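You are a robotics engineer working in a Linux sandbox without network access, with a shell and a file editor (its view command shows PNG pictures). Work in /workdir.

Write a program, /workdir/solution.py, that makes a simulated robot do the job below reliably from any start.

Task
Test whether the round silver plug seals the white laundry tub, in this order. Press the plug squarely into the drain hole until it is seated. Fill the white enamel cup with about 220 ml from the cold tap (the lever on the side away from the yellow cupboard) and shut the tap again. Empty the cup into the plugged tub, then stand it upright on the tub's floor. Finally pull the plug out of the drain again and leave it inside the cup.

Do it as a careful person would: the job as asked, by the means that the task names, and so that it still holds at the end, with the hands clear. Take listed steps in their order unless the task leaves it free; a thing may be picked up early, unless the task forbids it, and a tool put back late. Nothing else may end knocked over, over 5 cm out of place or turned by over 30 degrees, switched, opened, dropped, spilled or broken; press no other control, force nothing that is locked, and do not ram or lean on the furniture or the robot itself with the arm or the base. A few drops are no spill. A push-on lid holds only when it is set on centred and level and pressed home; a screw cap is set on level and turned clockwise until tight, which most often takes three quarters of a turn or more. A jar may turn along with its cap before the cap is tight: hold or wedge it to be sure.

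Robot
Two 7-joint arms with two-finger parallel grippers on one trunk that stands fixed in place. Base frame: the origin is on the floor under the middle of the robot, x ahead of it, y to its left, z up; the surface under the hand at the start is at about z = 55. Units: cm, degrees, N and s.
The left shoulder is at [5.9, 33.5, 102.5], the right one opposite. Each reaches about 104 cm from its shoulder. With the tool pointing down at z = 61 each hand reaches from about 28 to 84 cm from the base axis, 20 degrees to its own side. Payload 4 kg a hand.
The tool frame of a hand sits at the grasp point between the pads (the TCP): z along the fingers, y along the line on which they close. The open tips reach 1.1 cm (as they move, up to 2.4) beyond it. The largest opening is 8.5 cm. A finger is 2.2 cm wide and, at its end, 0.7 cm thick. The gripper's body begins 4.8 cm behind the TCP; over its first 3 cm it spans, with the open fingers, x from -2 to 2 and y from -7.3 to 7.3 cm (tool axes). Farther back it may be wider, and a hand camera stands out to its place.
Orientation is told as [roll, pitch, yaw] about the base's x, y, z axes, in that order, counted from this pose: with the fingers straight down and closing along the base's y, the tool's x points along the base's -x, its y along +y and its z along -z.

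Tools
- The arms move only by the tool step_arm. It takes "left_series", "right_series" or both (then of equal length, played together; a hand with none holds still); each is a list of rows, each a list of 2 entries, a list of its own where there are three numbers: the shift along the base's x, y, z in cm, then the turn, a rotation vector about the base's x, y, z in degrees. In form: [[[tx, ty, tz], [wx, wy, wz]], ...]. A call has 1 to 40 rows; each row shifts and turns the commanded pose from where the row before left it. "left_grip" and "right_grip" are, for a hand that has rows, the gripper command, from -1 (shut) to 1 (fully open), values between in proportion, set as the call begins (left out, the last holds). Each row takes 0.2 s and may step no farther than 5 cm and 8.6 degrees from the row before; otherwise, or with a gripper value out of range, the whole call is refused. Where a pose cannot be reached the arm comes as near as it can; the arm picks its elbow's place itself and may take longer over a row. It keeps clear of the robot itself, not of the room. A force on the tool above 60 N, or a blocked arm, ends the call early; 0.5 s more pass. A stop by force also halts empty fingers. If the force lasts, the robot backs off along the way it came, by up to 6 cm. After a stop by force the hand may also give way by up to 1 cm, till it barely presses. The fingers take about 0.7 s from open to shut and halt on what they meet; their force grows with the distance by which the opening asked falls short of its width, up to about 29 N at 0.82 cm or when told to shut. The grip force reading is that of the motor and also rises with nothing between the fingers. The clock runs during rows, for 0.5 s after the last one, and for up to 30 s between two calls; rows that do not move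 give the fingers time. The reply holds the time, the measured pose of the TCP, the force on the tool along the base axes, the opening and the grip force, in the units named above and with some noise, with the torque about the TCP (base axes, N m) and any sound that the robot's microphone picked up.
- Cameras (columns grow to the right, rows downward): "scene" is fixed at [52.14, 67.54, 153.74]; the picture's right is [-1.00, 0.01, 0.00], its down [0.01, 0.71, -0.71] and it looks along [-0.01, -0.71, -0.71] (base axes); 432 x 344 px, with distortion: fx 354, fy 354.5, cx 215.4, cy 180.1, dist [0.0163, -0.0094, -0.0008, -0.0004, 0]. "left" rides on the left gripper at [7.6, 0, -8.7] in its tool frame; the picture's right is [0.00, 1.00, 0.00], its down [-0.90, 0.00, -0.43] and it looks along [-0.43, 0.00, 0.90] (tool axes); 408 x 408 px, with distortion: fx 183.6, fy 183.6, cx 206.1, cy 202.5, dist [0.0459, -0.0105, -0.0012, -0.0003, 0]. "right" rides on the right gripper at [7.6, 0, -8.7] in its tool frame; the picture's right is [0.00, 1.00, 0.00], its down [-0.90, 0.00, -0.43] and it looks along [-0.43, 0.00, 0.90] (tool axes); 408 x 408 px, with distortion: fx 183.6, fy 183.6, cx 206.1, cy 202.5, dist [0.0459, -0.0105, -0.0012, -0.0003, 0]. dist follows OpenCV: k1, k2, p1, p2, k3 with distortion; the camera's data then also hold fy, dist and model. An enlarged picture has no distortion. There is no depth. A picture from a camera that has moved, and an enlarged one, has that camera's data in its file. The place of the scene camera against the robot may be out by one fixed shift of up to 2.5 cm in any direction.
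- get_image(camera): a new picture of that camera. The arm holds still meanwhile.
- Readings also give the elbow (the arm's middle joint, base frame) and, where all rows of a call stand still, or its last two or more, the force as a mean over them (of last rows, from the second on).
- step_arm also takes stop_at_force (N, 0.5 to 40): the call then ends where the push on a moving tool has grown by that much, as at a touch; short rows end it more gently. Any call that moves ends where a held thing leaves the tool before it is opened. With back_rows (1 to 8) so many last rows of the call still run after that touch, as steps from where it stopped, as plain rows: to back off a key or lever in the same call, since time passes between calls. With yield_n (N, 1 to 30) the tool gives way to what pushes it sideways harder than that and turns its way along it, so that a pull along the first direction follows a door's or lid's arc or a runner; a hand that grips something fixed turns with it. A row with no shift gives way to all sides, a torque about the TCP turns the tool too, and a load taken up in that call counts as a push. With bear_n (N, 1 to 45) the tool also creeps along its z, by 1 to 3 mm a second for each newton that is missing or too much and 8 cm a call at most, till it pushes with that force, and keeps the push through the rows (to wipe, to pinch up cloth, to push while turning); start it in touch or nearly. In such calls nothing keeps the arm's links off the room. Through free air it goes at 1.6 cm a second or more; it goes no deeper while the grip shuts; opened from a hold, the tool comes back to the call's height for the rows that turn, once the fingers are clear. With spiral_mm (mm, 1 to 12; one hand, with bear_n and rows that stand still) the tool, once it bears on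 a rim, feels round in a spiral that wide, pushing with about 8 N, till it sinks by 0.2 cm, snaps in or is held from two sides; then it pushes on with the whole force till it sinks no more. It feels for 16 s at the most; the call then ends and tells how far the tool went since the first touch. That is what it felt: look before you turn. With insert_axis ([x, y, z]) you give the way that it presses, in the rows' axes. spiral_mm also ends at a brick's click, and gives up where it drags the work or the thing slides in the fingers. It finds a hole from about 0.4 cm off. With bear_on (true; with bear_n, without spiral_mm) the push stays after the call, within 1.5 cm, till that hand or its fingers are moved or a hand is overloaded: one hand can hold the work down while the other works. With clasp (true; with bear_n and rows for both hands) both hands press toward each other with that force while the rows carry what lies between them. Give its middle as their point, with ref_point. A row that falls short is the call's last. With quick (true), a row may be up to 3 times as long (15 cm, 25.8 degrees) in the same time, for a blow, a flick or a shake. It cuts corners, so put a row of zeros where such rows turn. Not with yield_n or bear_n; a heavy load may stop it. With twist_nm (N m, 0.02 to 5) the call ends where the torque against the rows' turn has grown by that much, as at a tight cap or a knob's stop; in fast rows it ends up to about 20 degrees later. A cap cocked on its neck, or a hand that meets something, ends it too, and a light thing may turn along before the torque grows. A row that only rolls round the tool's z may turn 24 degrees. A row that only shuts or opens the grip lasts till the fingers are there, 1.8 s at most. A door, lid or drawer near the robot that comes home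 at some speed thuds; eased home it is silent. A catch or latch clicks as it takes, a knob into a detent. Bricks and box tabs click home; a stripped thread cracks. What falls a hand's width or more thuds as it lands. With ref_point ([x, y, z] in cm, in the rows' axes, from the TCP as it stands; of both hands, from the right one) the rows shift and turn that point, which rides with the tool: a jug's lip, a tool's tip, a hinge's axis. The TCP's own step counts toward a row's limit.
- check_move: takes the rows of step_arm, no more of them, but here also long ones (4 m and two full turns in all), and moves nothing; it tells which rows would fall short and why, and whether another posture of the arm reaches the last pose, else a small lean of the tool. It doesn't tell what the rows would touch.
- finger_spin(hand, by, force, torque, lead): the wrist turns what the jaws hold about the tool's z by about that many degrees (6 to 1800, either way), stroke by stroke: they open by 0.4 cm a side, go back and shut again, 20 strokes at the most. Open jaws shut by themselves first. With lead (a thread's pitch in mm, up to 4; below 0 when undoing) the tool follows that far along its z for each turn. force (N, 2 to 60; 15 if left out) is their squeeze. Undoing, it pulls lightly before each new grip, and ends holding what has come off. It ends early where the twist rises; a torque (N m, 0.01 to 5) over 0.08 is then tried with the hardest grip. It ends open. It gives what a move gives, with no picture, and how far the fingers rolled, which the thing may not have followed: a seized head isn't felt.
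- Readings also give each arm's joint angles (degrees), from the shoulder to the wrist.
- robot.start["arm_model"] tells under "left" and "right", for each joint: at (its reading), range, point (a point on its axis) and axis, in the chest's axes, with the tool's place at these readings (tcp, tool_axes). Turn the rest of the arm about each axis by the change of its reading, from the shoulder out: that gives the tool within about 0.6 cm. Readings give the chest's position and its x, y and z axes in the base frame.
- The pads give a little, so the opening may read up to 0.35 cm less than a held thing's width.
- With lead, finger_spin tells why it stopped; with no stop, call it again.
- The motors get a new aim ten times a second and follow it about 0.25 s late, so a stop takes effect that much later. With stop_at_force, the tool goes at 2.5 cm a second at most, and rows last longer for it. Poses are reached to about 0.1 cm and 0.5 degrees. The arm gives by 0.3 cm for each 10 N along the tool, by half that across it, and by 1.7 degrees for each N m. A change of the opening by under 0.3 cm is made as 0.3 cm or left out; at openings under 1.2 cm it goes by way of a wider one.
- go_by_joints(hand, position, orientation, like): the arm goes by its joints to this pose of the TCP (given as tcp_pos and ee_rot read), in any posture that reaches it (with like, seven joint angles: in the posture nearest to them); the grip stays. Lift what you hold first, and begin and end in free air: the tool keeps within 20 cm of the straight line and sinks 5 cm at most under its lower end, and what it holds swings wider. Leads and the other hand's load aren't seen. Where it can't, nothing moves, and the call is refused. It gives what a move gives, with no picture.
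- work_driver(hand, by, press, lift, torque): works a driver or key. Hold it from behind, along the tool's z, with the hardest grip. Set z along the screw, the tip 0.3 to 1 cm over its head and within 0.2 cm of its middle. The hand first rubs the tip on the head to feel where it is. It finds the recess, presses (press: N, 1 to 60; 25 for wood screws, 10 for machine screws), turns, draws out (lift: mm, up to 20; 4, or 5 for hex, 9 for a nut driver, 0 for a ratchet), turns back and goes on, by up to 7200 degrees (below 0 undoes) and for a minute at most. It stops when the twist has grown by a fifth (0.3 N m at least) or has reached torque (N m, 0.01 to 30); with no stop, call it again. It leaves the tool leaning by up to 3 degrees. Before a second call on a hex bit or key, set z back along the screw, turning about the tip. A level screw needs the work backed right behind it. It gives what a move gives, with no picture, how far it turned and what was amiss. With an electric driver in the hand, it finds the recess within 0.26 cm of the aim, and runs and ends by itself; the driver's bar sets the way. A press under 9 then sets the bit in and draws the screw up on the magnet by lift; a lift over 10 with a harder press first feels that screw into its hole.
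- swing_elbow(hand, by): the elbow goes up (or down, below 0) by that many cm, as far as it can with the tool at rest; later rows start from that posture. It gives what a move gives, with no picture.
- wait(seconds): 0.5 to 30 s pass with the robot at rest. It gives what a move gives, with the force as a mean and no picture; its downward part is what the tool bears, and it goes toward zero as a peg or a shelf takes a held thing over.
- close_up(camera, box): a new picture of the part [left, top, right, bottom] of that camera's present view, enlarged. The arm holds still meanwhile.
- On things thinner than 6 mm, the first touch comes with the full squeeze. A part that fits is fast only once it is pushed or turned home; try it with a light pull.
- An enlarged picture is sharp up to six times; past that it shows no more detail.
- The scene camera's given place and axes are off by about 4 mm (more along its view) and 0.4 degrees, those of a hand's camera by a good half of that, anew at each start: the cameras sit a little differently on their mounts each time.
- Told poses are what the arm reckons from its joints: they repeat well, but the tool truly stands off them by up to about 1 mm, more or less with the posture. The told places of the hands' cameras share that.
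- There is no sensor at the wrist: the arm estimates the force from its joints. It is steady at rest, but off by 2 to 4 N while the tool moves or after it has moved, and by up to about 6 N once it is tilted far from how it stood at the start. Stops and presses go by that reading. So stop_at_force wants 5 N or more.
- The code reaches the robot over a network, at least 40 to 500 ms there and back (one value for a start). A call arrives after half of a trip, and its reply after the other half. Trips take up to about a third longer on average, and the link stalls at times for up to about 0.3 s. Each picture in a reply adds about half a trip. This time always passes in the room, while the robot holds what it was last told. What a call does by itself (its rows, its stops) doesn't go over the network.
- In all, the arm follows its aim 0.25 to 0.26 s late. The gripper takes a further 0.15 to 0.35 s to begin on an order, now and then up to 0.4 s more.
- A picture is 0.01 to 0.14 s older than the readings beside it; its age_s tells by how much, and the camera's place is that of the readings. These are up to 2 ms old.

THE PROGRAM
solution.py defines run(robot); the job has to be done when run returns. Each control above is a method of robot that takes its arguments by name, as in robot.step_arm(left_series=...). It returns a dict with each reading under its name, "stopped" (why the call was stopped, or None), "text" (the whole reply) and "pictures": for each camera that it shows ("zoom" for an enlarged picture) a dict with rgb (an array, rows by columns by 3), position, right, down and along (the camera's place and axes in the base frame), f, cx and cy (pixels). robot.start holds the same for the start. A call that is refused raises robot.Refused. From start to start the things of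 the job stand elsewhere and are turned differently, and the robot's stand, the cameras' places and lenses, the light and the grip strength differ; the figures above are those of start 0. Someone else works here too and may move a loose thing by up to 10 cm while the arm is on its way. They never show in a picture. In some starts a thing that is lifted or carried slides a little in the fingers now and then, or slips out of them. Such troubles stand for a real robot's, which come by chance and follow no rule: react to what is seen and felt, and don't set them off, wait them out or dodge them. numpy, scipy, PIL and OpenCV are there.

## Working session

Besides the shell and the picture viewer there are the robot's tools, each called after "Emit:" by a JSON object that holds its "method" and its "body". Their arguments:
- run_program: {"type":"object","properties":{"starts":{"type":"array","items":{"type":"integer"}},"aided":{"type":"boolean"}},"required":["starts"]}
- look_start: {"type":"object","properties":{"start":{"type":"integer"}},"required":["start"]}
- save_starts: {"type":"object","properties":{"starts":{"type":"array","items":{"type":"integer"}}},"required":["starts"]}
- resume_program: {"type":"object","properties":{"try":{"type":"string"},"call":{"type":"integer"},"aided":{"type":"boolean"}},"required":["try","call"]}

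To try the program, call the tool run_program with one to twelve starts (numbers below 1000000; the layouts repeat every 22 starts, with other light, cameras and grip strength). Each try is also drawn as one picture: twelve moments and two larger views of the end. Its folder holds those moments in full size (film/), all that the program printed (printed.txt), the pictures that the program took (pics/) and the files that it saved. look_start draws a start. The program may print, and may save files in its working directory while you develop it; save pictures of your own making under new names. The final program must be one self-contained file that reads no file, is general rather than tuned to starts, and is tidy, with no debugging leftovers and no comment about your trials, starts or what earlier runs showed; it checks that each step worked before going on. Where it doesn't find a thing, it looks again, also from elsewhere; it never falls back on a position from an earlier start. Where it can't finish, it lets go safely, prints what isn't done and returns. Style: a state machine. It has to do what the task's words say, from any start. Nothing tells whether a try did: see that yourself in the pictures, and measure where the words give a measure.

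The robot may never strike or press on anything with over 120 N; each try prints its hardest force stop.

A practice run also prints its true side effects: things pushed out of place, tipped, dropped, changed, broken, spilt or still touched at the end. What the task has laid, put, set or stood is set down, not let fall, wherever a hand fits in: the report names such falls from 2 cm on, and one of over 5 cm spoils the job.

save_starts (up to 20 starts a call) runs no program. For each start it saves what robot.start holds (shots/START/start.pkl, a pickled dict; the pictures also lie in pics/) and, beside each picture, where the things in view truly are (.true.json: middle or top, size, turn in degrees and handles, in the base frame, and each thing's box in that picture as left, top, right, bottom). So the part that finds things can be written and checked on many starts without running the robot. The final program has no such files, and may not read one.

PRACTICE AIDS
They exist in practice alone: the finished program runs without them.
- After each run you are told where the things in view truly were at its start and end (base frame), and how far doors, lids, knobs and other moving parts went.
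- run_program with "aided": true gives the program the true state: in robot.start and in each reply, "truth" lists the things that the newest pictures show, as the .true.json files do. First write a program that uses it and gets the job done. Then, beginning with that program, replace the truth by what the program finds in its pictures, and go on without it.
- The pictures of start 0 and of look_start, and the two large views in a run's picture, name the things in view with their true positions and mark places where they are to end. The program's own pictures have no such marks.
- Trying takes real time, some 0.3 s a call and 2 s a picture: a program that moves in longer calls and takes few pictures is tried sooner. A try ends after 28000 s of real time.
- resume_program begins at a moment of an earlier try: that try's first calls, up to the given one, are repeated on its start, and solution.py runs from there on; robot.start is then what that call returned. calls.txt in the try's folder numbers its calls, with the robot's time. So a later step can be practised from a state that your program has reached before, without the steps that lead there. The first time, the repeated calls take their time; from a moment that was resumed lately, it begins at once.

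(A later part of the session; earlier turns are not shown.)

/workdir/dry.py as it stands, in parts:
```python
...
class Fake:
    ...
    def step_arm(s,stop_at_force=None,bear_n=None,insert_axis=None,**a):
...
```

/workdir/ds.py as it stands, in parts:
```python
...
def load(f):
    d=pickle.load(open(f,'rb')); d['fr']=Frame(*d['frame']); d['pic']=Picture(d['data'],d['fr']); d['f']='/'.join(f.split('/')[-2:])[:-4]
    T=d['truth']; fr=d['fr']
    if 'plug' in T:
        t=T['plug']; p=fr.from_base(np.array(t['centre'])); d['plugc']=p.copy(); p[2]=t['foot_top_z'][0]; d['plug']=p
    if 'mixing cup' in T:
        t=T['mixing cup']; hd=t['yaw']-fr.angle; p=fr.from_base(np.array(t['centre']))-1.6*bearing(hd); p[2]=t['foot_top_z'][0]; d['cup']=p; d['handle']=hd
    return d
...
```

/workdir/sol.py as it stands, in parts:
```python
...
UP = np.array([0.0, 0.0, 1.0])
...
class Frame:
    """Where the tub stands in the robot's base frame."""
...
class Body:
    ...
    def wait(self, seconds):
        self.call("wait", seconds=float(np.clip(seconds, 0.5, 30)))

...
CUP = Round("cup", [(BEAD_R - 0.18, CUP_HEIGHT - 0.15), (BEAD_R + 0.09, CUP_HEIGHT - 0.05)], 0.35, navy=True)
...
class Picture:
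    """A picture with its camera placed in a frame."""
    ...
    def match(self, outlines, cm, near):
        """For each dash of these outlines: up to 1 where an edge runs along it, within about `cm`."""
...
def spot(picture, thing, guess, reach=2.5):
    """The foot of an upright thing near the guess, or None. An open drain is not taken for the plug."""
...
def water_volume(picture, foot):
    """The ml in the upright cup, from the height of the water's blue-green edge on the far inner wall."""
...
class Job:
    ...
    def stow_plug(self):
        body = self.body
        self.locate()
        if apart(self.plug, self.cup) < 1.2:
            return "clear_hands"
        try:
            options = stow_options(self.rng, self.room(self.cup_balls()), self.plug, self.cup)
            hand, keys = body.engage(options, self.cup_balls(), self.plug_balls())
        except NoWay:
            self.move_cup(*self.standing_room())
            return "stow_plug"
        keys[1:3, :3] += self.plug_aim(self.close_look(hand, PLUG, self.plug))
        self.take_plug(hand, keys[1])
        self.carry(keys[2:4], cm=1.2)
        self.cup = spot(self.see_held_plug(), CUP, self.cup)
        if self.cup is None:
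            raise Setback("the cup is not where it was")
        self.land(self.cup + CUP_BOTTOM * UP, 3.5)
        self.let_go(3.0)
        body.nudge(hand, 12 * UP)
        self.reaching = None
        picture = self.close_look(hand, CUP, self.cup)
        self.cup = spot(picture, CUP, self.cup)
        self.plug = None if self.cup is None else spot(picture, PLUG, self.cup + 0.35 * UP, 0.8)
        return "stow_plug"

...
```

```bash
cd /workdir && for i in 4 5 6 7 8 9 10 11 12 13; do d=$(ls -d runs/0$(printf %02d $i)_*); echo "== $d"; head -c 700 $d/solution.py | tail -c 600; echo; echo -- ; head -c 400 $d/printed.txt; done 2>&1 | head -230
```

```text
== runs/004_start3
ft'
    print(robot.start['truth'])
    sc=robot.start['pictures']['scene']
    b.move('right',[30,-40,115])
    knob=np.array([80.2,12.9,88.25]); R=tool(-10,25); z=R[:,2]
    b.move(h,knob-z*12,R,grip=0.0)
    p=b.pic(h,'a0')
    b.move(h,knob-z*1.7,step=1.5)
    b.move(h,grip=-1,minrows=4); print(b.last['text'])
    p=b.pic(h,'a1'); b.zoomat(h,p,knob,50,'a2'); b.zoomat('scene',sc,knob,25,'a3')
    b.move(h,knob-z*1.7+[0,0,4],step=1.5)
    print(robot.wait(seconds=2)['text'])
    b.move(h,[60,10,96])
    kn=np.array([56.3,-5,57.25]); R=tool(-40,25); z=R[:,2]
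    b.move(h,kn-z*1.7+[0,0,25],R)

--
[{'name': 'plug', 'centre': [80.2, 12.9, 87.3], 'size': [6.8, 6.8, 2.7], 'yaw': -152.0, 'tilt': 0, 'foot_top_z': [86.0, 88.7], 'handles': [[80.2, 12.9, 88.2]]}, {'name': 'laundry tub plug hole', 'top': [56.3, -5.0, 55.0], 'size': [2.4, 2.4], 'yaw': -90.0}, {'name': 'mixing cup', 'centre': [68.0, -5.5, 59.0], 'size': [11.8, 8.6, 8.0], 'yaw': -77.0, 'tilt': 0, 'foot_top_z': [55.0, 63.0], 'handles': == runs/005_start3
ft'
    sc=robot.start['pictures']['scene']
    R=tool(-10,25); z=R[:,2]
    knob=np.array(truth(robot.start)['plug']['handles'][0])+[0,0,0.05]
    b.move(h,knob-z*12,R,grip=0.0)
    for i,dep in enumerate([1.7,1.7,1.4,1.4]):
        p=b.pic(h,'a0'); t=truth(b.last)['plug']; print(t)
        knob=np.array(t['handles'][0])+[0,0,0.05]
        b.move(h,knob-z*4,step=1.5)
        b.move(h,knob-z*dep,step=1.)
        b.move(h,grip=-1,minrows=4)
        p=b.pic(h,'a1'); b.zoomat(h,p,knob,50,f'g{i}')
        b.move(h,knob-z*dep+[0,0,1.5],step=0.5)
        p=b.pic(h,'a1'); b.zoomat(h,p,knob+[0,0,1.5],
--
move t 4.0 [75.23, 13.75, 99.2] [0.2, -25.1, -10.2] F [0.2, 0.9, -0.6] T [-0.26, 0.0, -0.11] w 4.33 0.0 stopped None
{'name': 'plug', 'centre': [80.2, 12.9, 87.3], 'size': [6.8, 6.8, 2.7], 'yaw': -152.0, 'tilt': 0, 'foot_top_z': [86.0, 88.7], 'handles': [[80.2, 12.9, 88.2]]}
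move t 6.7 [78.54, 13.1, 91.85] [0.2, -25.1, -10.2] F [-0.1, 0.8, 1.1] T [-0.25, 0.18, 0.08] w 4.33 0.0 stopped None
move t == runs/006_start3
ft'
    sc=robot.start['pictures']['scene']
    b.move('right',[25,-50,115],tool(-30,0))
    R=tool(-10,25); z=R[:,2]
    knob=np.array(truth(robot.start)['plug']['handles'][0])+[0,0,0.05]
    b.move(h,knob-z*12,R,grip=0.0)
    dep=1.5
    for i in range(3):
        p=b.pic(h,'a0'); t=truth(b.last)['plug']; print(t)
        knob=np.array(t['handles'][0])+[0,0,0.05]
        b.move(h,knob-z*4,step=1.5,grip=0)
        b.move(h,knob-z*dep,step=1.)
        b.move(h,grip=-1,minrows=4)
        b.move(h,knob-z*dep+[0,0,4],step=1)
        if b.last['left_width']>1: break
    b.move(h,[60,10,96])
    kn
--
move t 3.3 [25.02, -50.08, 114.9] [0.4, 0.3, -30.0] F [-2.1, 0.4, 1.6] T [0.04, -0.27, -0.03] w 8.51 0.1 stopped None
move t 7.5 [75.23, 13.72, 99.15] [-0.1, -24.9, -9.9] F [0.2, -0.4, -0.8] T [-0.03, -0.14, -0.01] w 4.33 0.0 stopped None
{'name': 'plug', 'centre': [80.2, 12.9, 87.3], 'size': [6.8, 6.8, 2.7], 'yaw': -152.0, 'tilt': 0, 'foot_top_z': [86.0, 88.7], 'handles': [[80.2, 12.9, 88.2]]}
mo== runs/007_start3
ft'
    b.move(h,b.cmd[h][0]+[0,0,-0.65],step=.3)
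    b.move(h,grip=0,minrows=3)
    b.move(h,b.cmd[h][0]+[0,0,4],step=1)
    R=tool(-40,0)
    for F in (8,15,25,35,45):
        p=b.pic(h,'b0'); t=truth(b.last).get('plug'); print('===',F,t)
        kn=np.array(t['handles'][0])
        b.move(h,kn+[0,0,5],R,grip=-1)
        b.move(h,kn+[0,0,3.1],step=1)
        b.move(h,minrows=10,bear_n=F); extra(b.last)
        b.move(h,kn+[0,0,5],step=1)
        b.move(h,grip=0,minrows=3)
        p=b.pic(h,'b0'); b.zoomat(h,p,kn,70,f'b{F}'); t=truth(b.last).get('plug'); print(t)
        kn=np.array(t['handle
--
move t 24.1 [55.82, -4.63, 59.1] [0.4, -24.9, -40.0] F [0.0, 0.7, 2.6] T [0.04, -0.03, -0.05] w 2.0 26.6 stopped None
move t 26.0 [55.8, -4.62, 59.01] [-0.2, -24.9, -39.7] F [0.1, -0.6, -1.2] T [-0.01, -0.01, -0.09] w 4.29 0.0 stopped None
move t 27.6 [55.78, -4.59, 63.01] [-0.2, -24.9, -39.7] F [-0.9, 0.8, -2.5] T [-0.29, -0.37, -0.18] w 4.29 0.0 stopped None
=== 8 {'name': 'plug', 'centre': [56.== runs/008_start3
ft'
    b.move(h,b.cmd[h][0]+[0,0,-0.65],step=.3)
    b.move(h,grip=0,minrows=3)
    b.move(h,b.cmd[h][0]+[0,0,4],step=1)
    R=tool(-40,0)
    for F in (32,45):
        p=b.pic(h,'b0'); t=truth(b.last).get('plug'); print('===',F,t)
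        kn=np.array(t['handles'][0])
        b.move(h,kn+[0,0,5],R,grip=-1)
        b.move(h,kn+[0,0,3.1],step=1)
        b.move(h,minrows=15,bear_n=F); extra(b.last)
        b.move(h,kn+[0,0,8],step=1); b.sync(h)
        b.move(h,grip=0,minrows=3)
        p=b.pic(h,'b0'); b.zoomat(h,p,kn,70,f'b{F}'); t=truth(b.last).get('plug'); print(t)
        kn=np.array(t['han
--
move t 24.1 [55.82, -4.63, 59.1] [0.4, -24.9, -40.0] F [0.1, 0.8, 2.5] w 2.0 26.6 
move t 26.0 [55.8, -4.62, 59.01] [-0.2, -24.9, -39.7] F [0.2, -0.5, -1.3] w 4.29 0.0 
move t 27.6 [55.71, -4.64, 62.92] [-0.2, -24.9, -39.7] F [-0.6, 0.7, -2.3] w 4.29 0.0 
=== 32 {'name': 'plug', 'centre': [56.2, -5.0, 56.3], 'size': [6.8, 6.8, 2.7], 'yaw': 176.0, 'tilt': 0, 'foot_top_z': [55.0, 57.7], 'handles': [== runs/009_start3
ft'
    cup=np.array([65.87,-4.74,60.])
    b.move('left',[54,8,90],tool(-48,5),grip=1)
    pl=b.pic('left','w')
    h='right'
    piv=np.array([83.5,-12.2,91]); g=np.array([83.5,-12.2,97.5]); R=tool(25,70); z=R[:,2]
    b.move(h,[50,-35,108],tool(10,45),grip=0)
    b.move(h,g-z*10,R)
    p=b.pic(h,'t0'); b.zoomat(h,p,g-[0,0,3],70,'t1')
    b.move(h,g-z*1.0,step=1.5)
    b.move(h,grip=-1,minrows=4)
    p=b.pic(h,'t2')
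    b.zoomat('left',pl,cup,34,'w0')
    for a in (5,10,15,20):
        Q=rv([0,-a,0])
        b.move(h,piv+Q@(g-z*1.0-piv),Q@R,step=1); extra(b.last)
        b.zoomat('left',pl,c
--
move t 119.7 [54.03, 7.92, 89.87] [-0.3, -4.9, -47.8] F [0.1, 2.0, -1.3] w 8.51 0.0 
move t 123.1 [50.01, -34.9, 107.93] [-0.2, -44.9, 9.8] F [-1.5, -1.0, -0.3] w 4.22 0.0 
move t 126.5 [75.04, -16.21, 100.9] [-0.3, -70.1, 25.2] F [-3.8, -0.3, -0.4] w 4.22 0.0 
move t 129.8 [82.64, -12.7, 97.79] [-0.1, -70.1, 25.0] F [-2.4, -0.9, 0.2] w 4.22 0.1 
move t 132.0 [82.6, -12.6, 97.82] [3.8, -70.1, 21.8== runs/010_start3
ft'
    cup=np.array([65.87,-4.74,60.])
    b.move('left',[54,8,90],tool(-48,5),grip=1)
    pl=b.pic('left','w')
    h='right'
    piv=np.array([83.5,-12.2,91]); g=np.array([83.5,-12.2,97.5]); R=tool(25,70); z=R[:,2]
    b.move(h,[50,-35,108],tool(10,45),grip=0)
    b.move(h,g-z*10,R)
    p=b.pic(h,'t0'); b.zoomat(h,p,g-[0,0,3],70,'t1')
    b.move(h,g-z*1.0,step=1.5)
    b.move(h,grip=-1,minrows=4)
    p=b.pic(h,'t2')
    b.zoomat('left',pl,cup,34,'w0')
    for a in (5,10,15,20,25):
        Q=rv([0,-a,0])
        b.move(h,piv+Q@(g-z*1.0-piv),Q@R,step=1); extra(b.last)
        b.zoomat('left',p
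--
move t 119.7 [54.02, 7.98, 89.91] [-0.3, -4.9, -47.9] F [-0.1, 2.1, -1.1] w 8.51 0.1 
move t 123.1 [50.0, -34.96, 107.91] [-0.1, -45.2, 9.8] F [-1.3, -0.9, -0.5] w 4.22 0.1 
move t 126.5 [75.05, -16.15, 100.93] [0.5, -70.2, 24.6] F [-3.5, 0.4, -0.5] w 4.22 0.1 
move t 129.8 [82.66, -12.71, 97.78] [0.6, -70.1, 24.5] F [-2.1, -1.0, 0.2] w 4.22 0.1 
move t 132.0 [82.58, -12.62, 97.83] [3.7, -70.1, 21== runs/011_start3
rbose=True
    cup=np.array([65.87,-4.74,60.])
    b.move('left',[54,8,90],tool(-48,5),grip=1)
    pl=b.pic('left','w')
    h='right'
    piv=np.array([83.5,-12.2,91]); g=np.array([83.5,-12.2,97.5]); R=tool(25,70); z=R[:,2]
    b.move(h,[50,-35,108],tool(10,45),grip=0)
    b.move(h,g-z*10,R)
    b.move(h,g-z*1.0,step=1.5)
    b.move(h,grip=-1,minrows=4)
    b.zoomat('left',pl,cup,34,'w0')
    for a in (5,10,15):
        Q=rv([0,-a,0])
        b.move(h,piv+Q@(g-z*1.0-piv),Q@R,step=1); print(b.last['text'])
        p=b.pic('left',f's{a}'); T=truth(b.last); print(T.get('cold tap',{}).get('now'))

--
move t 119.7 [54.02, 7.98, 89.91] [-0.3, -4.9, -47.9] F [-0.1, 2.1, -1.1] w 8.51 0.1 q [-6.4, 53.4, -66.4, 83.1, 50.5, 70.9, 164.1] 
move t 123.1 [50.0, -34.96, 107.91] [-0.1, -45.2, 9.8] F [-1.3, -0.9, -0.5] w 4.22 0.1 q [70.4, -24.9, 61.1, 125.6, 41.9, 25.3, 155.4] 
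move t 126.5 [75.05, -16.15, 100.93] [0.5, -70.2, 24.6] F [-3.5, 0.4, -0.5] w 4.22 0.1 q [168.3, -37.0, 159.1, 109.1, 26.4, -32.7, == runs/012_start13
=Bot(robot); b.verbose=True
    A={h:Arm(robot.start['arm_model'][h],np.array(robot.start['chest position'])) for h in ('left','right')}
    def go(h,p,R,q0):
        q,e=A[h].ik(q0,np.array(p,float),R); q=q[0]; print('plan',q.round(1),e)
        b.last=robot.go_by_joints(hand=h,position=list(p),orientation=rpyof(R).tolist(),like=q.tolist()); b.sync(h); b.show(h,'go'); extra(b.last)
        print('fk err',A[h].fk(b.last[h+'_joint angles'])[0]-b.last[h+'_tcp_pos'])
    go('right',[45,-20,105],tool(0,0),b.last['right_joint angles'])
    go('left',[45,20,118],tool(-90,65),[20,10,20,100,40,0,100])
--
plan [  6.1  15.4 -16.   88.4   4.3  76.8 157.4] [9.02991786e-16]
go t 1.6 [45.05, -20.06, 105.01] [0.0, 0.1, 0.1] F [0.6, 0.4, -1.1] w 8.51 0.1 q [5.1, 15.6, -17.3, 88.3, 4.6, 76.9, 157.2] 
fk err [[-0.01253609  0.04829813 -0.0296573 ]]
plan [-24.4  17.5  -4.3  94.  122.1 -97.5 118. ] [3.41083805e-14]
go t 13.9 [44.98, 19.96, 118.03] [0.4, -65.0, -90.5] F [-1.5, -1.7, 1.6] w 8.51 0.1 q [-26.3, 17== runs/013_start3
s(robot)
    cup=np.array([65.4,-5.0,60.])
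    b.move('left',[54,8,90],tool(-48,5),grip=1)
    pl=b.pic('left','w')
    h='right'
    piv=np.array([83.5,-12.2,91]); g=np.array([83.5,-12.2,97.5]); R=tool(25,70,180); z=R[:,2]
    go(b,A,h,[50,-35,108],tool(10,45,180),[0,20,0,100,0,30,0])
    b.move(h,g-z*10,R,grip=0)
    b.move(h,g-z*1.0,step=1.5)
    b.move(h,grip=-1,minrows=4)
    b.zoomat('left',pl,cup,34,'w0')
    a=10; Q=rv([0,-a,0])
    b.move(h,piv+Q@(g-z*1.0-piv),Q@R,step=1)
    p=b.pic('right',f's{a}'); T=truth(b.last); print(T.get('cold tap',{}).get('now'))
    for k in range(1,16):
  
--
move t 119.7 [54.02, 7.98, 89.91] [-0.3, -4.9, -47.9] F [-0.1, 2.1, -1.1] w 8.51 0.1 
plan [-16.4  -6.5  -1.4 123.8 -42.   26.7  57. ] [3.31316608e-14]
go t 127.2 [50.0, -35.0, 108.0] [0.0, 44.9, -170.1] F [-1.1, 0.6, 0.8] w 8.51 0.1 
move t 130.9 [74.95, -16.12, 100.92] [0.0, 70.1, -154.8] F [-2.6, -0.4, 0.3] w 4.22 0.1 
move t 133.1 [82.59, -12.57, 97.91] [-0.1, 70.0, -154.9] F [-2.3, -0.3, -0.6
```

```bash
cd /workdir && cat > w2.py <<'E'
import glob,re,numpy as np
from scipy.optimize import least_squares
runs=[]
for f in sorted(glob.glob('runs/02[12]_start*/log.txt')):
    txt=open(f).read()
    if 'STATE fill_cup' not in txt: continue
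    L=txt[txt.index('STATE fill_cup'):].split('\n'); calls={int(l.split()[0]):float(l.split()[1]) for l in open(f.replace('log.txt','calls.txt')) if l[0].isdigit()}
    ev=[]
    for l in L[1:]:
        if l.startswith('STATE'): break
        m=re.match(r'  water (\d+) t ([\d.]+) taps \[(-?[\d.]+)',l)
        if m: ev.append(('w',float(m.group(2)),float(m.group(1)),float(m.group(3))))
        m=re.match(r'   #(\d+) t',l)
        if m and ev: ev.append(('s',calls[int(m.group(1))]))
    runs.append((f,ev))
    w=[e for e in ev if e[0]=='w' and e[3]>3]; s=[e[1] for e in ev if e[0]=='s']
    if w: print(f[5:16],'open call ended %.1f'%s[0],[(round(e[1]-s[0],1),int(e[2]),e[3]) for e in w[:5]],'adj',[round(x-s[0],1) for x in s[1:3]])
E
python3 w2.py
```

```text
021_start1/ open call ended 285.8 [(7.6, 0, 5.5), (17.1, 19, 6.2), (25.8, 38, 6.4), (34.5, 62, 6.5), (43.3, 86, 6.7)] adj [8.5, 87.9]
021_start11 open call ended 333.5 [(7.9, 0, 5.7), (18.6, 29, 6.4), (28.2, 55, 6.6), (37.8, 81, 6.8), (47.4, 110, 6.9)] adj [9.7, 85.7]
021_start12 open call ended 283.9 [(7.6, 7, 6.5), (17.1, 36, 7.3), (25.8, 65, 7.5), (34.5, 96, 7.6), (43.2, 127, 7.7)] adj [8.5, 67.4]
021_start14 open call ended 451.1 [(7.7, 5, 6.1), (17.4, 31, 6.8), (26.3, 57, 7.0), (35.2, 84, 7.1), (44.1, 112, 7.3)] adj [8.8, 77.3]
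021_start15 open call ended 190.1 [(7.6, 0, 6.9), (17.5, 45, 7.9), (26.4, 81, 8.0), (35.3, 117, 8.2), (44.3, 151, 8.3)] adj [8.8, 61.1]
021_start17 open call ended 222.4 [(7.6, 2, 5.9), (17.1, 29, 6.9), (25.9, 55, 7.1), (34.7, 81, 7.2), (43.5, 108, 7.3)] adj [8.5, 75.7]
021_start18 open call ended 248.9 [(7.8, 24, 7.9), (17.2, 60, 8.2), (26.6, 93, 8.4), (36.0, 134, 8.6), (45.5, 170, 8.8)] adj [57.3, 60.5]
021_start19 open call ended 201.4 [(7.6, 19, 8.2), (16.4, 55, 8.5), (25.2, 93, 8.8), (34.0, 129, 9.0), (42.8, 158, 9.2)] adj [60.1, 63.1]
021_start20 open call ended 246.3 [(7.6, 19, 8.4), (16.3, 55, 8.6), (25.0, 91, 8.8), (33.7, 134, 9.0), (42.4, 165, 9.1)] adj [53.9, 56.8]
021_start6/ open call ended 300.0 [(7.9, 14, 7.2), (18.3, 53, 7.9), (27.7, 88, 8.5), (37.1, 134, 8.8), (46.5, 172, 9.1)] adj [9.5, 59.6]
022_start19 open call ended 208.7 [(7.6, 17, 8.2), (16.4, 53, 8.5), (25.2, 93, 8.8), (34.0, 131, 9.1), (42.9, 160, 9.3)] adj [59.8, 62.8]
022_start20 open call ended 186.9 [(7.6, 19, 8.1), (16.3, 53, 8.2), (25.0, 88, 8.3), (33.7, 124, 8.4), (42.4, 160, 8.4)] adj [56.4, 59.4]
022_start21 open call ended 191.2 [(7.6, 10, 7.3), (17.4, 45, 8.0), (26.3, 81, 8.1), (35.2, 115, 8.3), (44.0, 153, 8.3)] adj [8.7, 60.0]
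022_start22 open call ended 198.3 [(7.9, 2, 5.6), (18.5, 29, 6.5), (27.9, 55, 6.7), (37.4, 81, 6.8), (46.9, 110, 6.9)] adj [9.6, 84.0]
022_start24 open call ended 223.1 [(7.6, 14, 7.9), (16.3, 48, 8.3), (25.0, 84, 8.6), (33.7, 122, 8.9), (42.3, 162, 9.1)] adj [56.2, 59.1]
022_start26 open call ended 178.9 [(7.5, 10, 6.9), (17.0, 43, 7.7), (25.7, 74, 7.8), (34.4, 108, 7.9), (43.2, 143, 8.1)] adj [8.5, 62.1]
022_start27 open call ended 277.9 [(8.0, 19, 7.9), (17.6, 55, 8.1), (27.3, 93, 8.2), (37.0, 131, 8.3), (46.7, 172, 8.3)] adj [59.0, 62.3]
022_start29 open call ended 273.9 [(7.8, 22, 7.9), (17.3, 57, 8.1), (26.7, 93, 8.3), (36.1, 131, 8.4), (45.6, 172, 8.5)] adj [57.5, 60.8]
022_start3/ open call ended 258.7 [(7.9, 12, 7.1), (18.4, 50, 7.9), (27.8, 86, 8.0), (37.2, 124, 8.1), (46.7, 160, 8.2)] adj [9.5, 63.1]
022_start30 open call ended 172.3 [(7.6, 12, 6.5), (17.2, 43, 7.7), (26.0, 74, 7.9), (34.8, 108, 8.0), (43.6, 141, 8.2)] adj [8.6, 62.1]
022_start31 open call ended 283.2 [(7.8, 5, 6.2), (18.0, 33, 6.8), (27.2, 60, 7.0), (36.4, 88, 7.1), (45.5, 117, 7.2)] adj [9.2, 78.4]
022_start32 open call ended 208.1 [(7.8, 19, 7.8), (17.2, 55, 7.9), (26.5, 88, 8.0), (35.8, 124, 8.1), (45.2, 160, 8.2)] adj [59.6, 62.8]
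```

```bash
cd /workdir && for d in runs/013_start3 runs/014_start3 runs/015_start3; do echo "== $d"; tail -c +700 $d/solution.py | head -c 1500; done; grep -n "BORE_R\|CUP_BOTTOM" src_v1/* src_v2/* t*.py e*.py | head -20
```

```text
== runs/013_start3
       r=robot.wait(seconds=1.5); print(k,r['clock']); extra(r)
        b.zoomat('left',pl,cup,34,f'w{k}')
    b.move(h,g-z*1.0,R,step=1)
    p=b.pic('right',f's{a}'); T=truth(b.last); print(T.get('cold tap',{}).get('now'))
    for k in range(16,20):
        r=robot.wait(seconds=1); print(k,r['clock'])
        b.zoomat('left',pl,cup,34,f'w{k}')
== runs/014_start3
== runs/015_start3
src_v1/a_head.py:29:BEAD_R, WALL_R, BORE_R = 4.33, 4.12, 3.9
src_v1/a_head.py:30:CUP_HEIGHT, CUP_BOTTOM = 8.0, 0.7
src_v1/d_see.py:27:CUP_OUTLINE = np.vstack([BEAD_OUTLINE, hoop(3.7, CUP_BOTTOM, 24), hoop(4.0, 0.2, 24)])
src_v1/d_see.py:184:    heights = np.arange(-0.3, CUP_HEIGHT - CUP_BOTTOM - 0.5, 0.05)
src_v1/d_see.py:185:    wall = foot + BORE_R * bearing(far + np.arange(-50, 51, 2.0)) + (CUP_BOTTOM + heights)[:, None, None] * UP
src_v1/d_see.py:191:    return max(0.0, np.pi * BORE_R ** 2 * heights[6 + step.argmax()])
src_v1/e_job.py:233:        body.nudge(hand, (FLOOR + CUP_BOTTOM - foot[2]) * UP, cm=0.4, stop_at_force=6)
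src_v1/e_job.py:234:        print("drop", (body.tcp(hand) + body.axes(hand) @ held)[2] - FLOOR - CUP_BOTTOM)
src_v2/a_head.py:32:BEAD_R, WALL_R, BORE_R = 4.33, 4.12, 3.9
src_v2/a_head.py:33:CUP_HEIGHT, CUP_BOTTOM = 8.0, 0.7
src_v2/d_see.py:44:HELD_CUP = Round("cup", BEAD + [(3.7, CUP_BOTTOM), (4.0, 0.2)], 0.25, navy=True)
src_v2/d_see.py:199:    heights = np.arange(-0.3, CUP_HEIGHT - CUP_BOTTOM - 0.5, 0.05)
src_v2/d_see.py:200:    wall = foot + BORE_R * bearing(far + np.arange(-50, 51, 2.0)) + (CUP_BOTTOM + heights)[:, None, None] * UP
src_v2/d_see.py:206:    return max(0.0, np.pi * BORE_R ** 2 * heights[6 + step.argmax()])
src_v2/e_job.py:437:        gap = self.centre_over(self.cup + CUP_BOTTOM * UP)
```

```bash
cd /workdir && grep -h -A60 "STATE empty_cup" runs/022_start26/log.txt | head -24 | cut -c1-190; grep -h -A60 "STATE empty_cup" runs/022_start22/log.txt | head -14 | cut -c1-190
```

```text
STATE empty_cup t266 #117 ('plug', array([-0.21, -0.33, 55.  ]), 0) ('cup', array([ 9.36,  0.21, 55.  ]), 0)
   #118 t272 r [-4.88 -9.5  73.41] F [-0.1 -1.1  0.9] w 3.04   
  engage empty_cup right #120 cpu 4.4 key [  8.67   4.19  67.2    0.08  38.22 180.  ] q [  41.   62.   29.   94. -115.   35.  117.]
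  spot cup #121 [ 9.33  0.39 55.  ] q 0.61 OK err [-0.03  0.18  0.  ] tilt 0 
   #122 t283 r [ 8.63  3.95 62.72] F [0.4 0.9 1.1] w 3.04 {'stop_at_force': 10}  
   #123 t284 r [ 8.75  4.01 62.73] F [1.3 1.1 1.5] w 1.01   
   #124 t286 r [ 8.63  4.06 67.17] F [-0.5  1.5 -3.9] w 0.88   
   #125 t290 r [ 4.89 14.91 77.73] F [ 0.4  0.3 -2.8] w 0.88   
   #126 t299 r [ 4.91 14.99 77.87] F [ 0.5 -1.1 -1.1] w 0.92   
   #127 t306 r [ 4.92 14.99 77.9 ] F [ 1.3 -1.6 -1. ] w 0.92   
   #129 t317 r [ 4.89 14.95 77.86] F [ 0.8 -0.4 -0.1] w 0.88   
   #130 t319 r [ 4.87 14.94 77.78] F [ 1.3 -1.2  0.3] w 0.88   
   #131 t321 r [-5.42 12.55 69.14] F [-0.1 -1.   1.7] w 0.88   
   #132 t322 r [-5.14 12.44 69.17] F [ 1.1 -0.6  1.4] w 0.88   
   #133 t327 r [-5.04 12.32 63.64] F [0.6 0.5 1.2] w 0.79 {'stop_at_force': 6} stopped in row 23 (right hand): the force on the tool changed by as much as was asked; the 
   #134 t329 r [-5.14 12.42 63.59] F [0.1 0.2 0.9] w 3.04   
   #135 t329 r [-5.11 12.37 64.06] F [ 0.7 -0.1  1.2] w 3.04   
   #136 t332 r [-6.04 10.04 73.19] F [1.8 0.3 1.9] w 3.04   
  spot cup #137 [-1.44 12.27 55.  ] q 0.56 OK err [-0.11  0.17  0.  ] tilt 0 
STATE check_plug t332 #137 ('plug', array([-0.21, -0.33, 55.  ]), 0) ('cup', array([-1.33, 12.1 , 55.  ]), 0)
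   #138 t334 r [-6.03 10.07 73.17] F [1.8 0.1 1.6] w 1.51   
  engage take_view right #140 cpu 0.4 key [ -0.71   3.93  80.09 -79.76  16.82  -0.07] q [ 49.  54.  27.  75.  -8.  48. 117.]
  spot plug #141 [-0.54 -0.37 55.  ] q 0.58 OK err [-0.34 -0.05  0.  ] tilt 0 
  spot open #141 [-0.04  0.04 55.  ] q 0.29 no err [-0.26 -0.06  0.  ] tilt 0 
STATE empty_cup t311 #118 ('plug', array([-0.31,  0.58, 55.  ]), 0) ('cup', array([ 9.37,  0.36, 55.  ]), 0)
   #125 t333 r [-28.16 -37.56 112.81] F [ 1.  -0.6  2. ] w 3.04   
  engage empty_cup right #129 cpu 4.6 key [  6.13   2.38  67.25  44.62  40.21 180.  ] q [  63.   68.   51.  116. -135.   57.  120.]
  spot cup #130 [ 9.24  0.36 55.  ] q 0.79 OK err [-0.14  0.    0.  ] tilt 0 
   #131 t350 r [ 6.16  2.38 62.75] F [ 2.2 -1.1  1. ] w 3.04 {'stop_at_force': 10}  
   #132 t352 r [ 6.18  2.41 62.88] F [ 2.5 -1.3  2.4] w 1.0   
   #133 t354 r [ 6.11  2.51 67.21] F [ 1.9 -3.9 -3.3] w 0.88   
   #134 t359 r [ 4.16 14.99 72.79] F [ 0.8 -2.1 -3. ] w 0.88   
   #135 t367 r [ 4.16 14.95 73.  ] F [-0.7 -3.7 -0.8] w 0.88   
   #136 t375 r [ 4.18 14.85 72.9 ] F [-0.7 -3.2  0.4] w 0.88   
   #138 t387 r [ 4.18 14.96 72.94] F [-1.4 -4.  -1.1] w 0.88   
   #139 t388 r [ 4.09 15.04 72.89] F [ 0.5 -2.   1.6] w 0.88   
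   #140 t391 r [-7.99 10.66 69.24] F [-1.5 -0.6 -0.2] w 0.88   
   #141 t392 r [-7.96 10.49 69.29] F [-1.5  0.4  1.1] w 0.88   
```

```bash
cd /workdir && cp solution.py solution_025.py && grep -h "engage empty_cup" -A8 runs/022_start26/log.txt | cut -c1-120 >/dev/null; python3 - <<'E'
import pickle,glob
f=sorted(glob.glob('/workdir/runs/022_start26/*_spotcup.pkl'))[-6]; d=pickle.load(open(f,'rb')); print(f,d['truth']['mixing cup'],d['frame'])
E
cat > solution.py <<'E'
import sys; sys.path.insert(0,'/workdir')
import numpy as np
from scipy.spatial.transform import Rotation
def run(robot):
    r=robot.start; print(r['right_tcp_pos'],r['right_ee_rot'],r['right_joint angles'])
    def rows(shift,rot,n):
        r=robot.step_arm(right_series=[[list(np.divide(shift,n)),list(np.divide(rot,n))]]*n); print(r['right_tcp_pos'],r['right_ee_rot'],r['stopped']); return r
    rows([0,0,24],[0,0,0],24)
    p=np.array(r['right_tcp_pos'])
    r=rows([33-p[0],13-p[1],0],[0,0,0],30)
    R=Rotation.from_euler('xyz',r['right_ee_rot'],degrees=True).as_matrix()@np.diag([-1.,1,-1])
    z=R[:,2]; lat=np.cross([0,0,1],z); lat/=np.linalg.norm(lat)
    r=rows([0,0,0],-38*lat,20)
    z=(Rotation.from_euler('xyz',r['right_ee_rot'],degrees=True).as_matrix()@np.diag([-1.,1,-1]))[:,2]
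    for k in range(2): r=rows([0,0,0],-88*z,25)
    print(robot.wait(seconds=5)['text'])
    robot.get_image(camera='scene')
E
```

```text
/workdir/runs/022_start26/109_spotcup.pkl {'name': 'mixing cup', 'centre': [72.3, -0.5, 59.0], 'size': [11.8, 8.6, 8.0], 'yaw': -33.0, 'tilt': 0, 'foot_top_z': [55.0, 63.0], 'handles': [[77.0, -3.6, 60.1]], 'n': 109} (np.float64(64.51359473871543), np.float64(-6.424916062898076), np.float64(45.2175744))
```

Emit:
{"method": "resume_program", "body": {"try": "022_start26", "call": 125, "aided": true}}

```text
start 26: the program ran to its end; ended at 329 s after 7 calls; force stops 0; side effects: mix cup tipped; spilled 232 ml or g; mix cup is still touched; something was spilt; picture: runs/026_start26/film.png
truly, at the start (base frame, cm): plug middle [70.7, 23.3, 87.3], turned 75.0 degrees; laundry tub plug hole top [64.6, -6.2, 55.0], turned -45.0 degrees; mixing cup middle [74.1, -14.2, 59.0], turned -84.0 degrees; laundry tub middle [66.8, -3.9, 43.0], turned -45.0 degrees; laundry tub inside top [62.4, -8.3, 55.0], turned -45.0 degrees
truly, at the end (base frame, cm): plug middle [64.6, -6.8, 56.3], turned 49.0 degrees; laundry tub plug hole top [64.6, -6.2, 55.0], turned -45.0 degrees; mixing cup middle [27.5, 16.0, 103.6], turned -174.0 degrees; laundry tub middle [66.8, -3.9, 43.0], turned -45.0 degrees
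truly, parts that move: tap spout turns from 0 (shut) to 60 (open) degrees: 0 at the start, 0 to 0 on the way, 0 at the end; cold tap turns from 0 (shut) to 85 (open) degrees: -0 at the start, -0 to 8.3 on the way, 0.1 at the end; hot tap turns from 0 (shut) to 85 (open) degrees: 0 at the start, 0 to 0 on the way, 0 at the end
[57.36, 7.55, 77.75] [-0.2, 38.0, -71.3] [35.1, 65.0, 30.2, 67.3, -71.1, 73.6, 124.5]
[57.32, 7.51, 101.72] [0.3, 38.1, -70.7] None
[33.01, 12.98, 101.79] [0.1, 38.1, -70.8] None
[33.01, 12.99, 101.77] [1.1, 76.3, -70.1] None
[33.05, 13.04, 101.85] [76.1, 1.6, 18.0] None
[33.08, 12.98, 101.79] [44.5, -70.7, 62.4] None
clock: 328.5
left_tcp_pos: [22.02, 37.56, 112.43]
left_ee_rot: [0.1, 0.0, -112.4]
left_wrist_force: [-2.5, -1.0, 0.9]
left_mean force: [-2.49, -0.86, 0.85]
left_ft_torque: [0.19, -0.37, -0.09]
left_width: 1.51
left_grasp_force: 0.0
left_joint angles: [-18.0, -20.5, -0.8, 107.8, -0.4, 92.7, -50.4]
left_elbow: [-8.22, 28.9, 141.89]
right_tcp_pos: [33.04, 12.99, 101.79]
right_ee_rot: [44.4, -70.7, 62.5]
right_wrist_force: [1.4, 0.0, 0.0]
right_mean force: [1.51, 0.08, -0.01]
right_ft_torque: [-0.03, 0.24, 0.54]
right_width: 0.85
right_grasp_force: 30.6
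right_joint angles: [4.8, 119.5, -145.0, 113.0, 91.9, 73.1, 175.6]
right_elbow: [42.79, -31.6, 82.11]
chest position: [0.0, -0.01, 102.49]
chest axes: [[1.0, 0.0, 0.0], [0.0, 1.0, 0.0], [0.0, 0.0, 1.0]]
```

```bash
cd /workdir && sed -i 's/^BEAD_R, WALL_R, BORE_R = 4.33, 4.12, 3.9$/BEAD_R, WALL_R, BORE_R = 4.33, 4.12, 3.95/; s/^CUP_HEIGHT, CUP_BOTTOM = 8.0, 0.7$/CUP_HEIGHT, CUP_BOTTOM = 8.0, 0.4/' src/a_head.py && sed -i 's/self.cup + 0.35 \* UP/self.cup + CUP_BOTTOM * UP/' src/e_job.py && python3 build.py && cat > w3.py <<'E'
import glob,pickle,sys,re
from sol import *
for lg in sorted(glob.glob('runs/022_start*/log.txt')):
    t=open(lg).read(); a=t.index('STATE fill_cup'); b=t.index('STATE check_plug',a)
    ns=[int(x) for x in re.findall(r'spot cup #(\d+)',t[a:b])][-2:]; old=re.findall(r'water (\d+)',t[a:b])[-2:]
    out=[]
    for n in ns:
        d=pickle.load(open(lg.replace('log.txt','%03d_spotcup.pkl'%n),'rb')); p=Picture(d['data'],Frame(*d['frame'])); c=spot(p,CUP,d['guess'],1.5)
        out.append(round(water_volume(p,c))); v=p.position-c-8*UP
    e=t[t.index('STATE empty_cup'):]; e=e[e.index('engage empty_cup'):].split('\n')
    print(lg[5:16],old,out,'slant %.0f dist %.0f'%(np.degrees(np.arccos(v[2]/np.linalg.norm(v))),np.linalg.norm(v)),round(d['frame'][2]),e[0][19:25],e[5][:40])
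E
python3 w3.py
```

```text
022_start19 ['222', '222'] [240, 240] slant 37 dist 44 45 ght #1    #144 t330 r [  1.21 -12.9   74.21] F 
022_start20 ['220', '217'] [235, 235] slant 30 dist 46 0 ght #1    #138 t309 r [  3.44 -14.51  74.51] F 
022_start21 ['222', '225'] [240, 240] slant 34 dist 44 90 ft #13    #137 t313 l [-3.85 -1.88 86.74] F [-0
022_start22 ['222', '225'] [240, 240] slant 36 dist 49 0 ght #1    #134 t359 r [ 4.16 14.99 72.79] F [ 0
022_start24 ['213', '213'] [230, 230] slant 38 dist 46 45 ght #1    #153 t338 r [ 4.    9.17 85.18] F [-1
022_start26 ['217', '217'] [235, 233] slant 37 dist 46 45 ght #1    #125 t290 r [ 4.89 14.91 77.73] F [ 0
022_start27 ['225', '225'] [243, 243] slant 43 dist 48 0 ft #14    #151 t395 l [ 3.28 10.72 67.3 ] F [ 1
022_start29 ['222', '222'] [238, 240] slant 39 dist 46 45 ght #1    #155 t390 r [  3.5  -12.39  76.66] F 
022_start3/ ['227', '227'] [245, 245] slant 34 dist 46 0 ft #14    #153 t380 l [ 4.18 -6.54 83.79] F [-1
022_start30 ['217', '217'] [235, 235] slant 37 dist 46 45 ght #1    #131 t301 r [-1.82 11.35 87.97] F [-0
022_start31 ['225', '225'] [240, 243] slant 34 dist 45 45 ght #1    #176 t430 r [ -3.08 -12.71  81.6 ] F 
022_start32 ['220', '220'] [238, 238] slant 42 dist 43 45 ght #1    #138 t342 r [  3.71 -13.55  67.67] F 
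```

```bash
cd /workdir && python3 - <<'E'
s=open('solution.py').read()
s=s.replace("rows([0,0,24],[0,0,0],24)","rows([0,0,102-r['right_tcp_pos'][2]],[0,0,0],30)")
s=s.replace("r=rows([33-p[0],13-p[1],0],[0,0,0],30)","g=(33,13) if r['clock']>325 else (50,-45)\n    r=rows([g[0]-p[0],g[1]-p[1],0],[0,0,0],40)")
s=s.replace("for k in range(2): r=rows([0,0,0],-88*z,25)","for k in range(2): r=rows([0,0,0],(-88 if r['right_joint angles'][6]<0 or k and sg<0 else 88)*z,25) if False else rows([0,0,0],sg*88*z,25)")
s=s.replace("    for k in range(2)","    sg=-1\n    for k in range(2)")
s=s.replace("r=rows([0,0,0],(-88 if r['right_joint angles'][6]<0 or k and sg<0 else 88)*z,25) if False else rows","r=rows")
s=s.replace("print(robot.wait(seconds=5)['text'])","robot.wait(seconds=5)")
open('solution.py','w').write(s)
E
cat solution.py
```

```text
import sys; sys.path.insert(0,'/workdir')
import numpy as np
from scipy.spatial.transform import Rotation
def run(robot):
    r=robot.start; print(r['right_tcp_pos'],r['right_ee_rot'],r['right_joint angles'])
    def rows(shift,rot,n):
        r=robot.step_arm(right_series=[[list(np.divide(shift,n)),list(np.divide(rot,n))]]*n); print(r['right_tcp_pos'],r['right_ee_rot'],r['stopped']); return r
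    rows([0,0,102-r['right_tcp_pos'][2]],[0,0,0],30)
    p=np.array(r['right_tcp_pos'])
    g=(33,13) if r['clock']>325 else (50,-45)
    r=rows([g[0]-p[0],g[1]-p[1],0],[0,0,0],40)
    R=Rotation.from_euler('xyz',r['right_ee_rot'],degrees=True).as_matrix()@np.diag([-1.,1,-1])
    z=R[:,2]; lat=np.cross([0,0,1],z); lat/=np.linalg.norm(lat)
    r=rows([0,0,0],-38*lat,20)
    z=(Rotation.from_euler('xyz',r['right_ee_rot'],degrees=True).as_matrix()@np.diag([-1.,1,-1]))[:,2]
    sg=-1
    for k in range(2): r=rows([0,0,0],sg*88*z,25)
    robot.wait(seconds=5)
    robot.get_image(camera='scene')
```

Emit:
{"method": "resume_program", "body": {"try": "022_start20", "call": 138, "aided": true}}

```text
start 20: the program ran to its end; ended at 345 s after 7 calls; force stops 0; side effects: mix cup tipped; spilled 235 ml or g; mix cup is still touched; something was spilt; picture: runs/027_start20/film.png
truly, at the start (base frame, cm): plug middle [84.9, 2.3, 87.3], turned -66.0 degrees; laundry tub plug hole top [56.3, -5.0, 55.0], turned -90.0 degrees; mixing cup middle [52.4, -16.2, 59.0], turned 146.0 degrees; laundry tub middle [59.5, -5.0, 43.0], turned -90.0 degrees; laundry tub inside top [53.3, -5.0, 55.0], turned -90.0 degrees; tap spout middle [75.7, -5.0, 113.0], turned to 0.0 degrees (shut 0.0, open 60.0)
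truly, at the end (base frame, cm): plug middle [56.1, -4.9, 56.3], turned -2.0 degrees; laundry tub plug hole top [56.3, -5.0, 55.0], turned -90.0 degrees; mixing cup middle [47.1, -51.2, 103.9], turned -162.0 degrees; laundry tub middle [59.5, -5.0, 43.0], turned -90.0 degrees; laundry tub inside top [53.3, -5.0, 55.0], turned -90.0 degrees
truly, parts that move: tap spout turns from 0 (shut) to 60 (open) degrees: 0 at the start, 0 to 0 on the way, 0 at the end; hot tap turns from 0 (shut) to 85 (open) degrees: 0 at the start, 0 to 0 on the way, 0 at the end; cold tap turns from 0 (shut) to 85 (open) degrees: -0 at the start, -0 to 8.5 on the way, 0.1 at the end
[59.61, -19.72, 74.54] [-0.1, 43.7, 109.9] [37.8, 63.0, 3.9, 78.5, 44.8, 61.5, -136.0]
[59.63, -19.77, 102.18] [-0.2, 43.7, 109.4] None
[49.95, -45.03, 102.16] [-0.3, 43.8, 109.3] None
[50.01, -44.87, 102.17] [0.7, 81.7, 110.5] None
[50.03, -44.96, 102.11] [81.8, 2.0, -160.5] None
[50.04, -44.93, 102.19] [26.3, -80.5, -96.7] None
```

Emit:
{"method": "resume_program", "body": {"try": "022_start32", "call": 138, "aided": true}}

```text
start 32: the program ran to its end; ended at 381 s after 7 calls; force stops 0; side effects: mix cup tipped; spilled 30 ml or g; mix cup is still touched; something was spilt; picture: runs/028_start32/film.png
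truly, at the start (base frame, cm): plug middle [78.0, 21.0, 87.3], turned -47.0 degrees; laundry tub plug hole top [71.6, -6.2, 55.0], turned -45.0 degrees; mixing cup middle [66.3, -28.2, 59.0], turned 74.0 degrees; laundry tub middle [73.9, -3.9, 43.0], turned -45.0 degrees; laundry tub inside top [69.5, -8.3, 55.0], turned -45.0 degrees
truly, at the end (base frame, cm): plug middle [71.4, -6.1, 56.3], turned -42.0 degrees; laundry tub plug hole top [71.6, -6.2, 55.0], turned -45.0 degrees; mixing cup middle [34.3, 7.8, 104.1], turned -162.0 degrees; laundry tub middle [73.9, -3.9, 43.0], turned -45.0 degrees; laundry tub inside top [69.5, -8.3, 55.0], turned -45.0 degrees
truly, parts that move: tap spout turns from 0 (shut) to 60 (open) degrees: 0 at the start, 0 to 0 on the way, 0 at the end; hot tap turns from 0 (shut) to 85 (open) degrees: 0 at the start, 0 to 0 on the way, 0 at the end; cold tap turns from 0 (shut) to 85 (open) degrees: -0 at the start, -0 to 8.3 on the way, 0 at the end
[83.68, -13.06, 67.68] [-0.2, 40.5, 154.8] [25.0, 78.7, -1.2, 49.8, 57.5, 37.6, -93.1]
[83.65, -13.02, 101.82] [-0.2, 40.5, 154.8] None
[32.89, 12.91, 101.81] [-0.1, 40.6, 154.8] None
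[32.92, 12.94, 101.83] [-1.1, 74.6, 153.9] None
[32.94, 12.94, 101.85] [74.6, 2.7, -115.3] None
[32.92, 12.97, 101.84] [15.8, -73.9, -41.2] None
```

```bash
cd /workdir && cat ed.py aided.py; python3 -m pyflakes sol.py 2>&1 | head; awk 'length>120{print FILENAME":"FNR": "length}' src/*.py; python3 - <<'E'
import re,ast
s=open('/workdir/sol.py').read(); t=ast.parse(s)
names=set()
for n in ast.walk(t):
    if isinstance(n,(ast.FunctionDef,ast.ClassDef)): names.add(n.name)
    if isinstance(n,ast.Name) and isinstance(n.ctx,ast.Store): names.add(n.id)
    if isinstance(n,ast.Attribute) and isinstance(n.ctx,ast.Store): names.add(n.attr)
    if isinstance(n,ast.arg): names.add(n.arg)
print([n for n in names if len(re.findall(r'\b%s\b'%n,s))<2])
E
```

```text
class F:
    def __init__(s,p): s.p='/workdir/'+p; s.t=open(s.p).read()
    def sub(s,old,new):
        assert s.t.count(old)==1,(old[:70],s.t.count(old)); s.t=s.t.replace(old,new); s.save(); return s
    def span(s,a,b,new):
        assert s.t.count(a)==1,(a[:70],s.t.count(a))
        i=s.t.index(a); j=s.t.index(b,i); s.t=s.t[:i]+new+s.t[j:]; s.save(); return s
    def save(s): open(s.p,'w').write(s.t)
import sys; sys.path.insert(0,'/workdir')
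from dev import run
python3.13: No module named pyflakes
src/a_head.py:139: 121
src/a_head.py:258: 122
src/a_head.py:285: 124
src/a_head.py:290: 121
src/b_plan.py:268: 128
src/b_plan.py:272: 121
src/b_plan.py:301: 124
src/c_moves.py:102: 124
src/c_moves.py:104: 121
src/d_see.py:78: 126
src/d_see.py:107: 126
src/d_see.py:153: 127
src/e_job.py:86: 133
src/e_job.py:283: 121
src/e_job.py:330: 129
src/e_job.py:331: 123
['run', 'KNOB_R']
```

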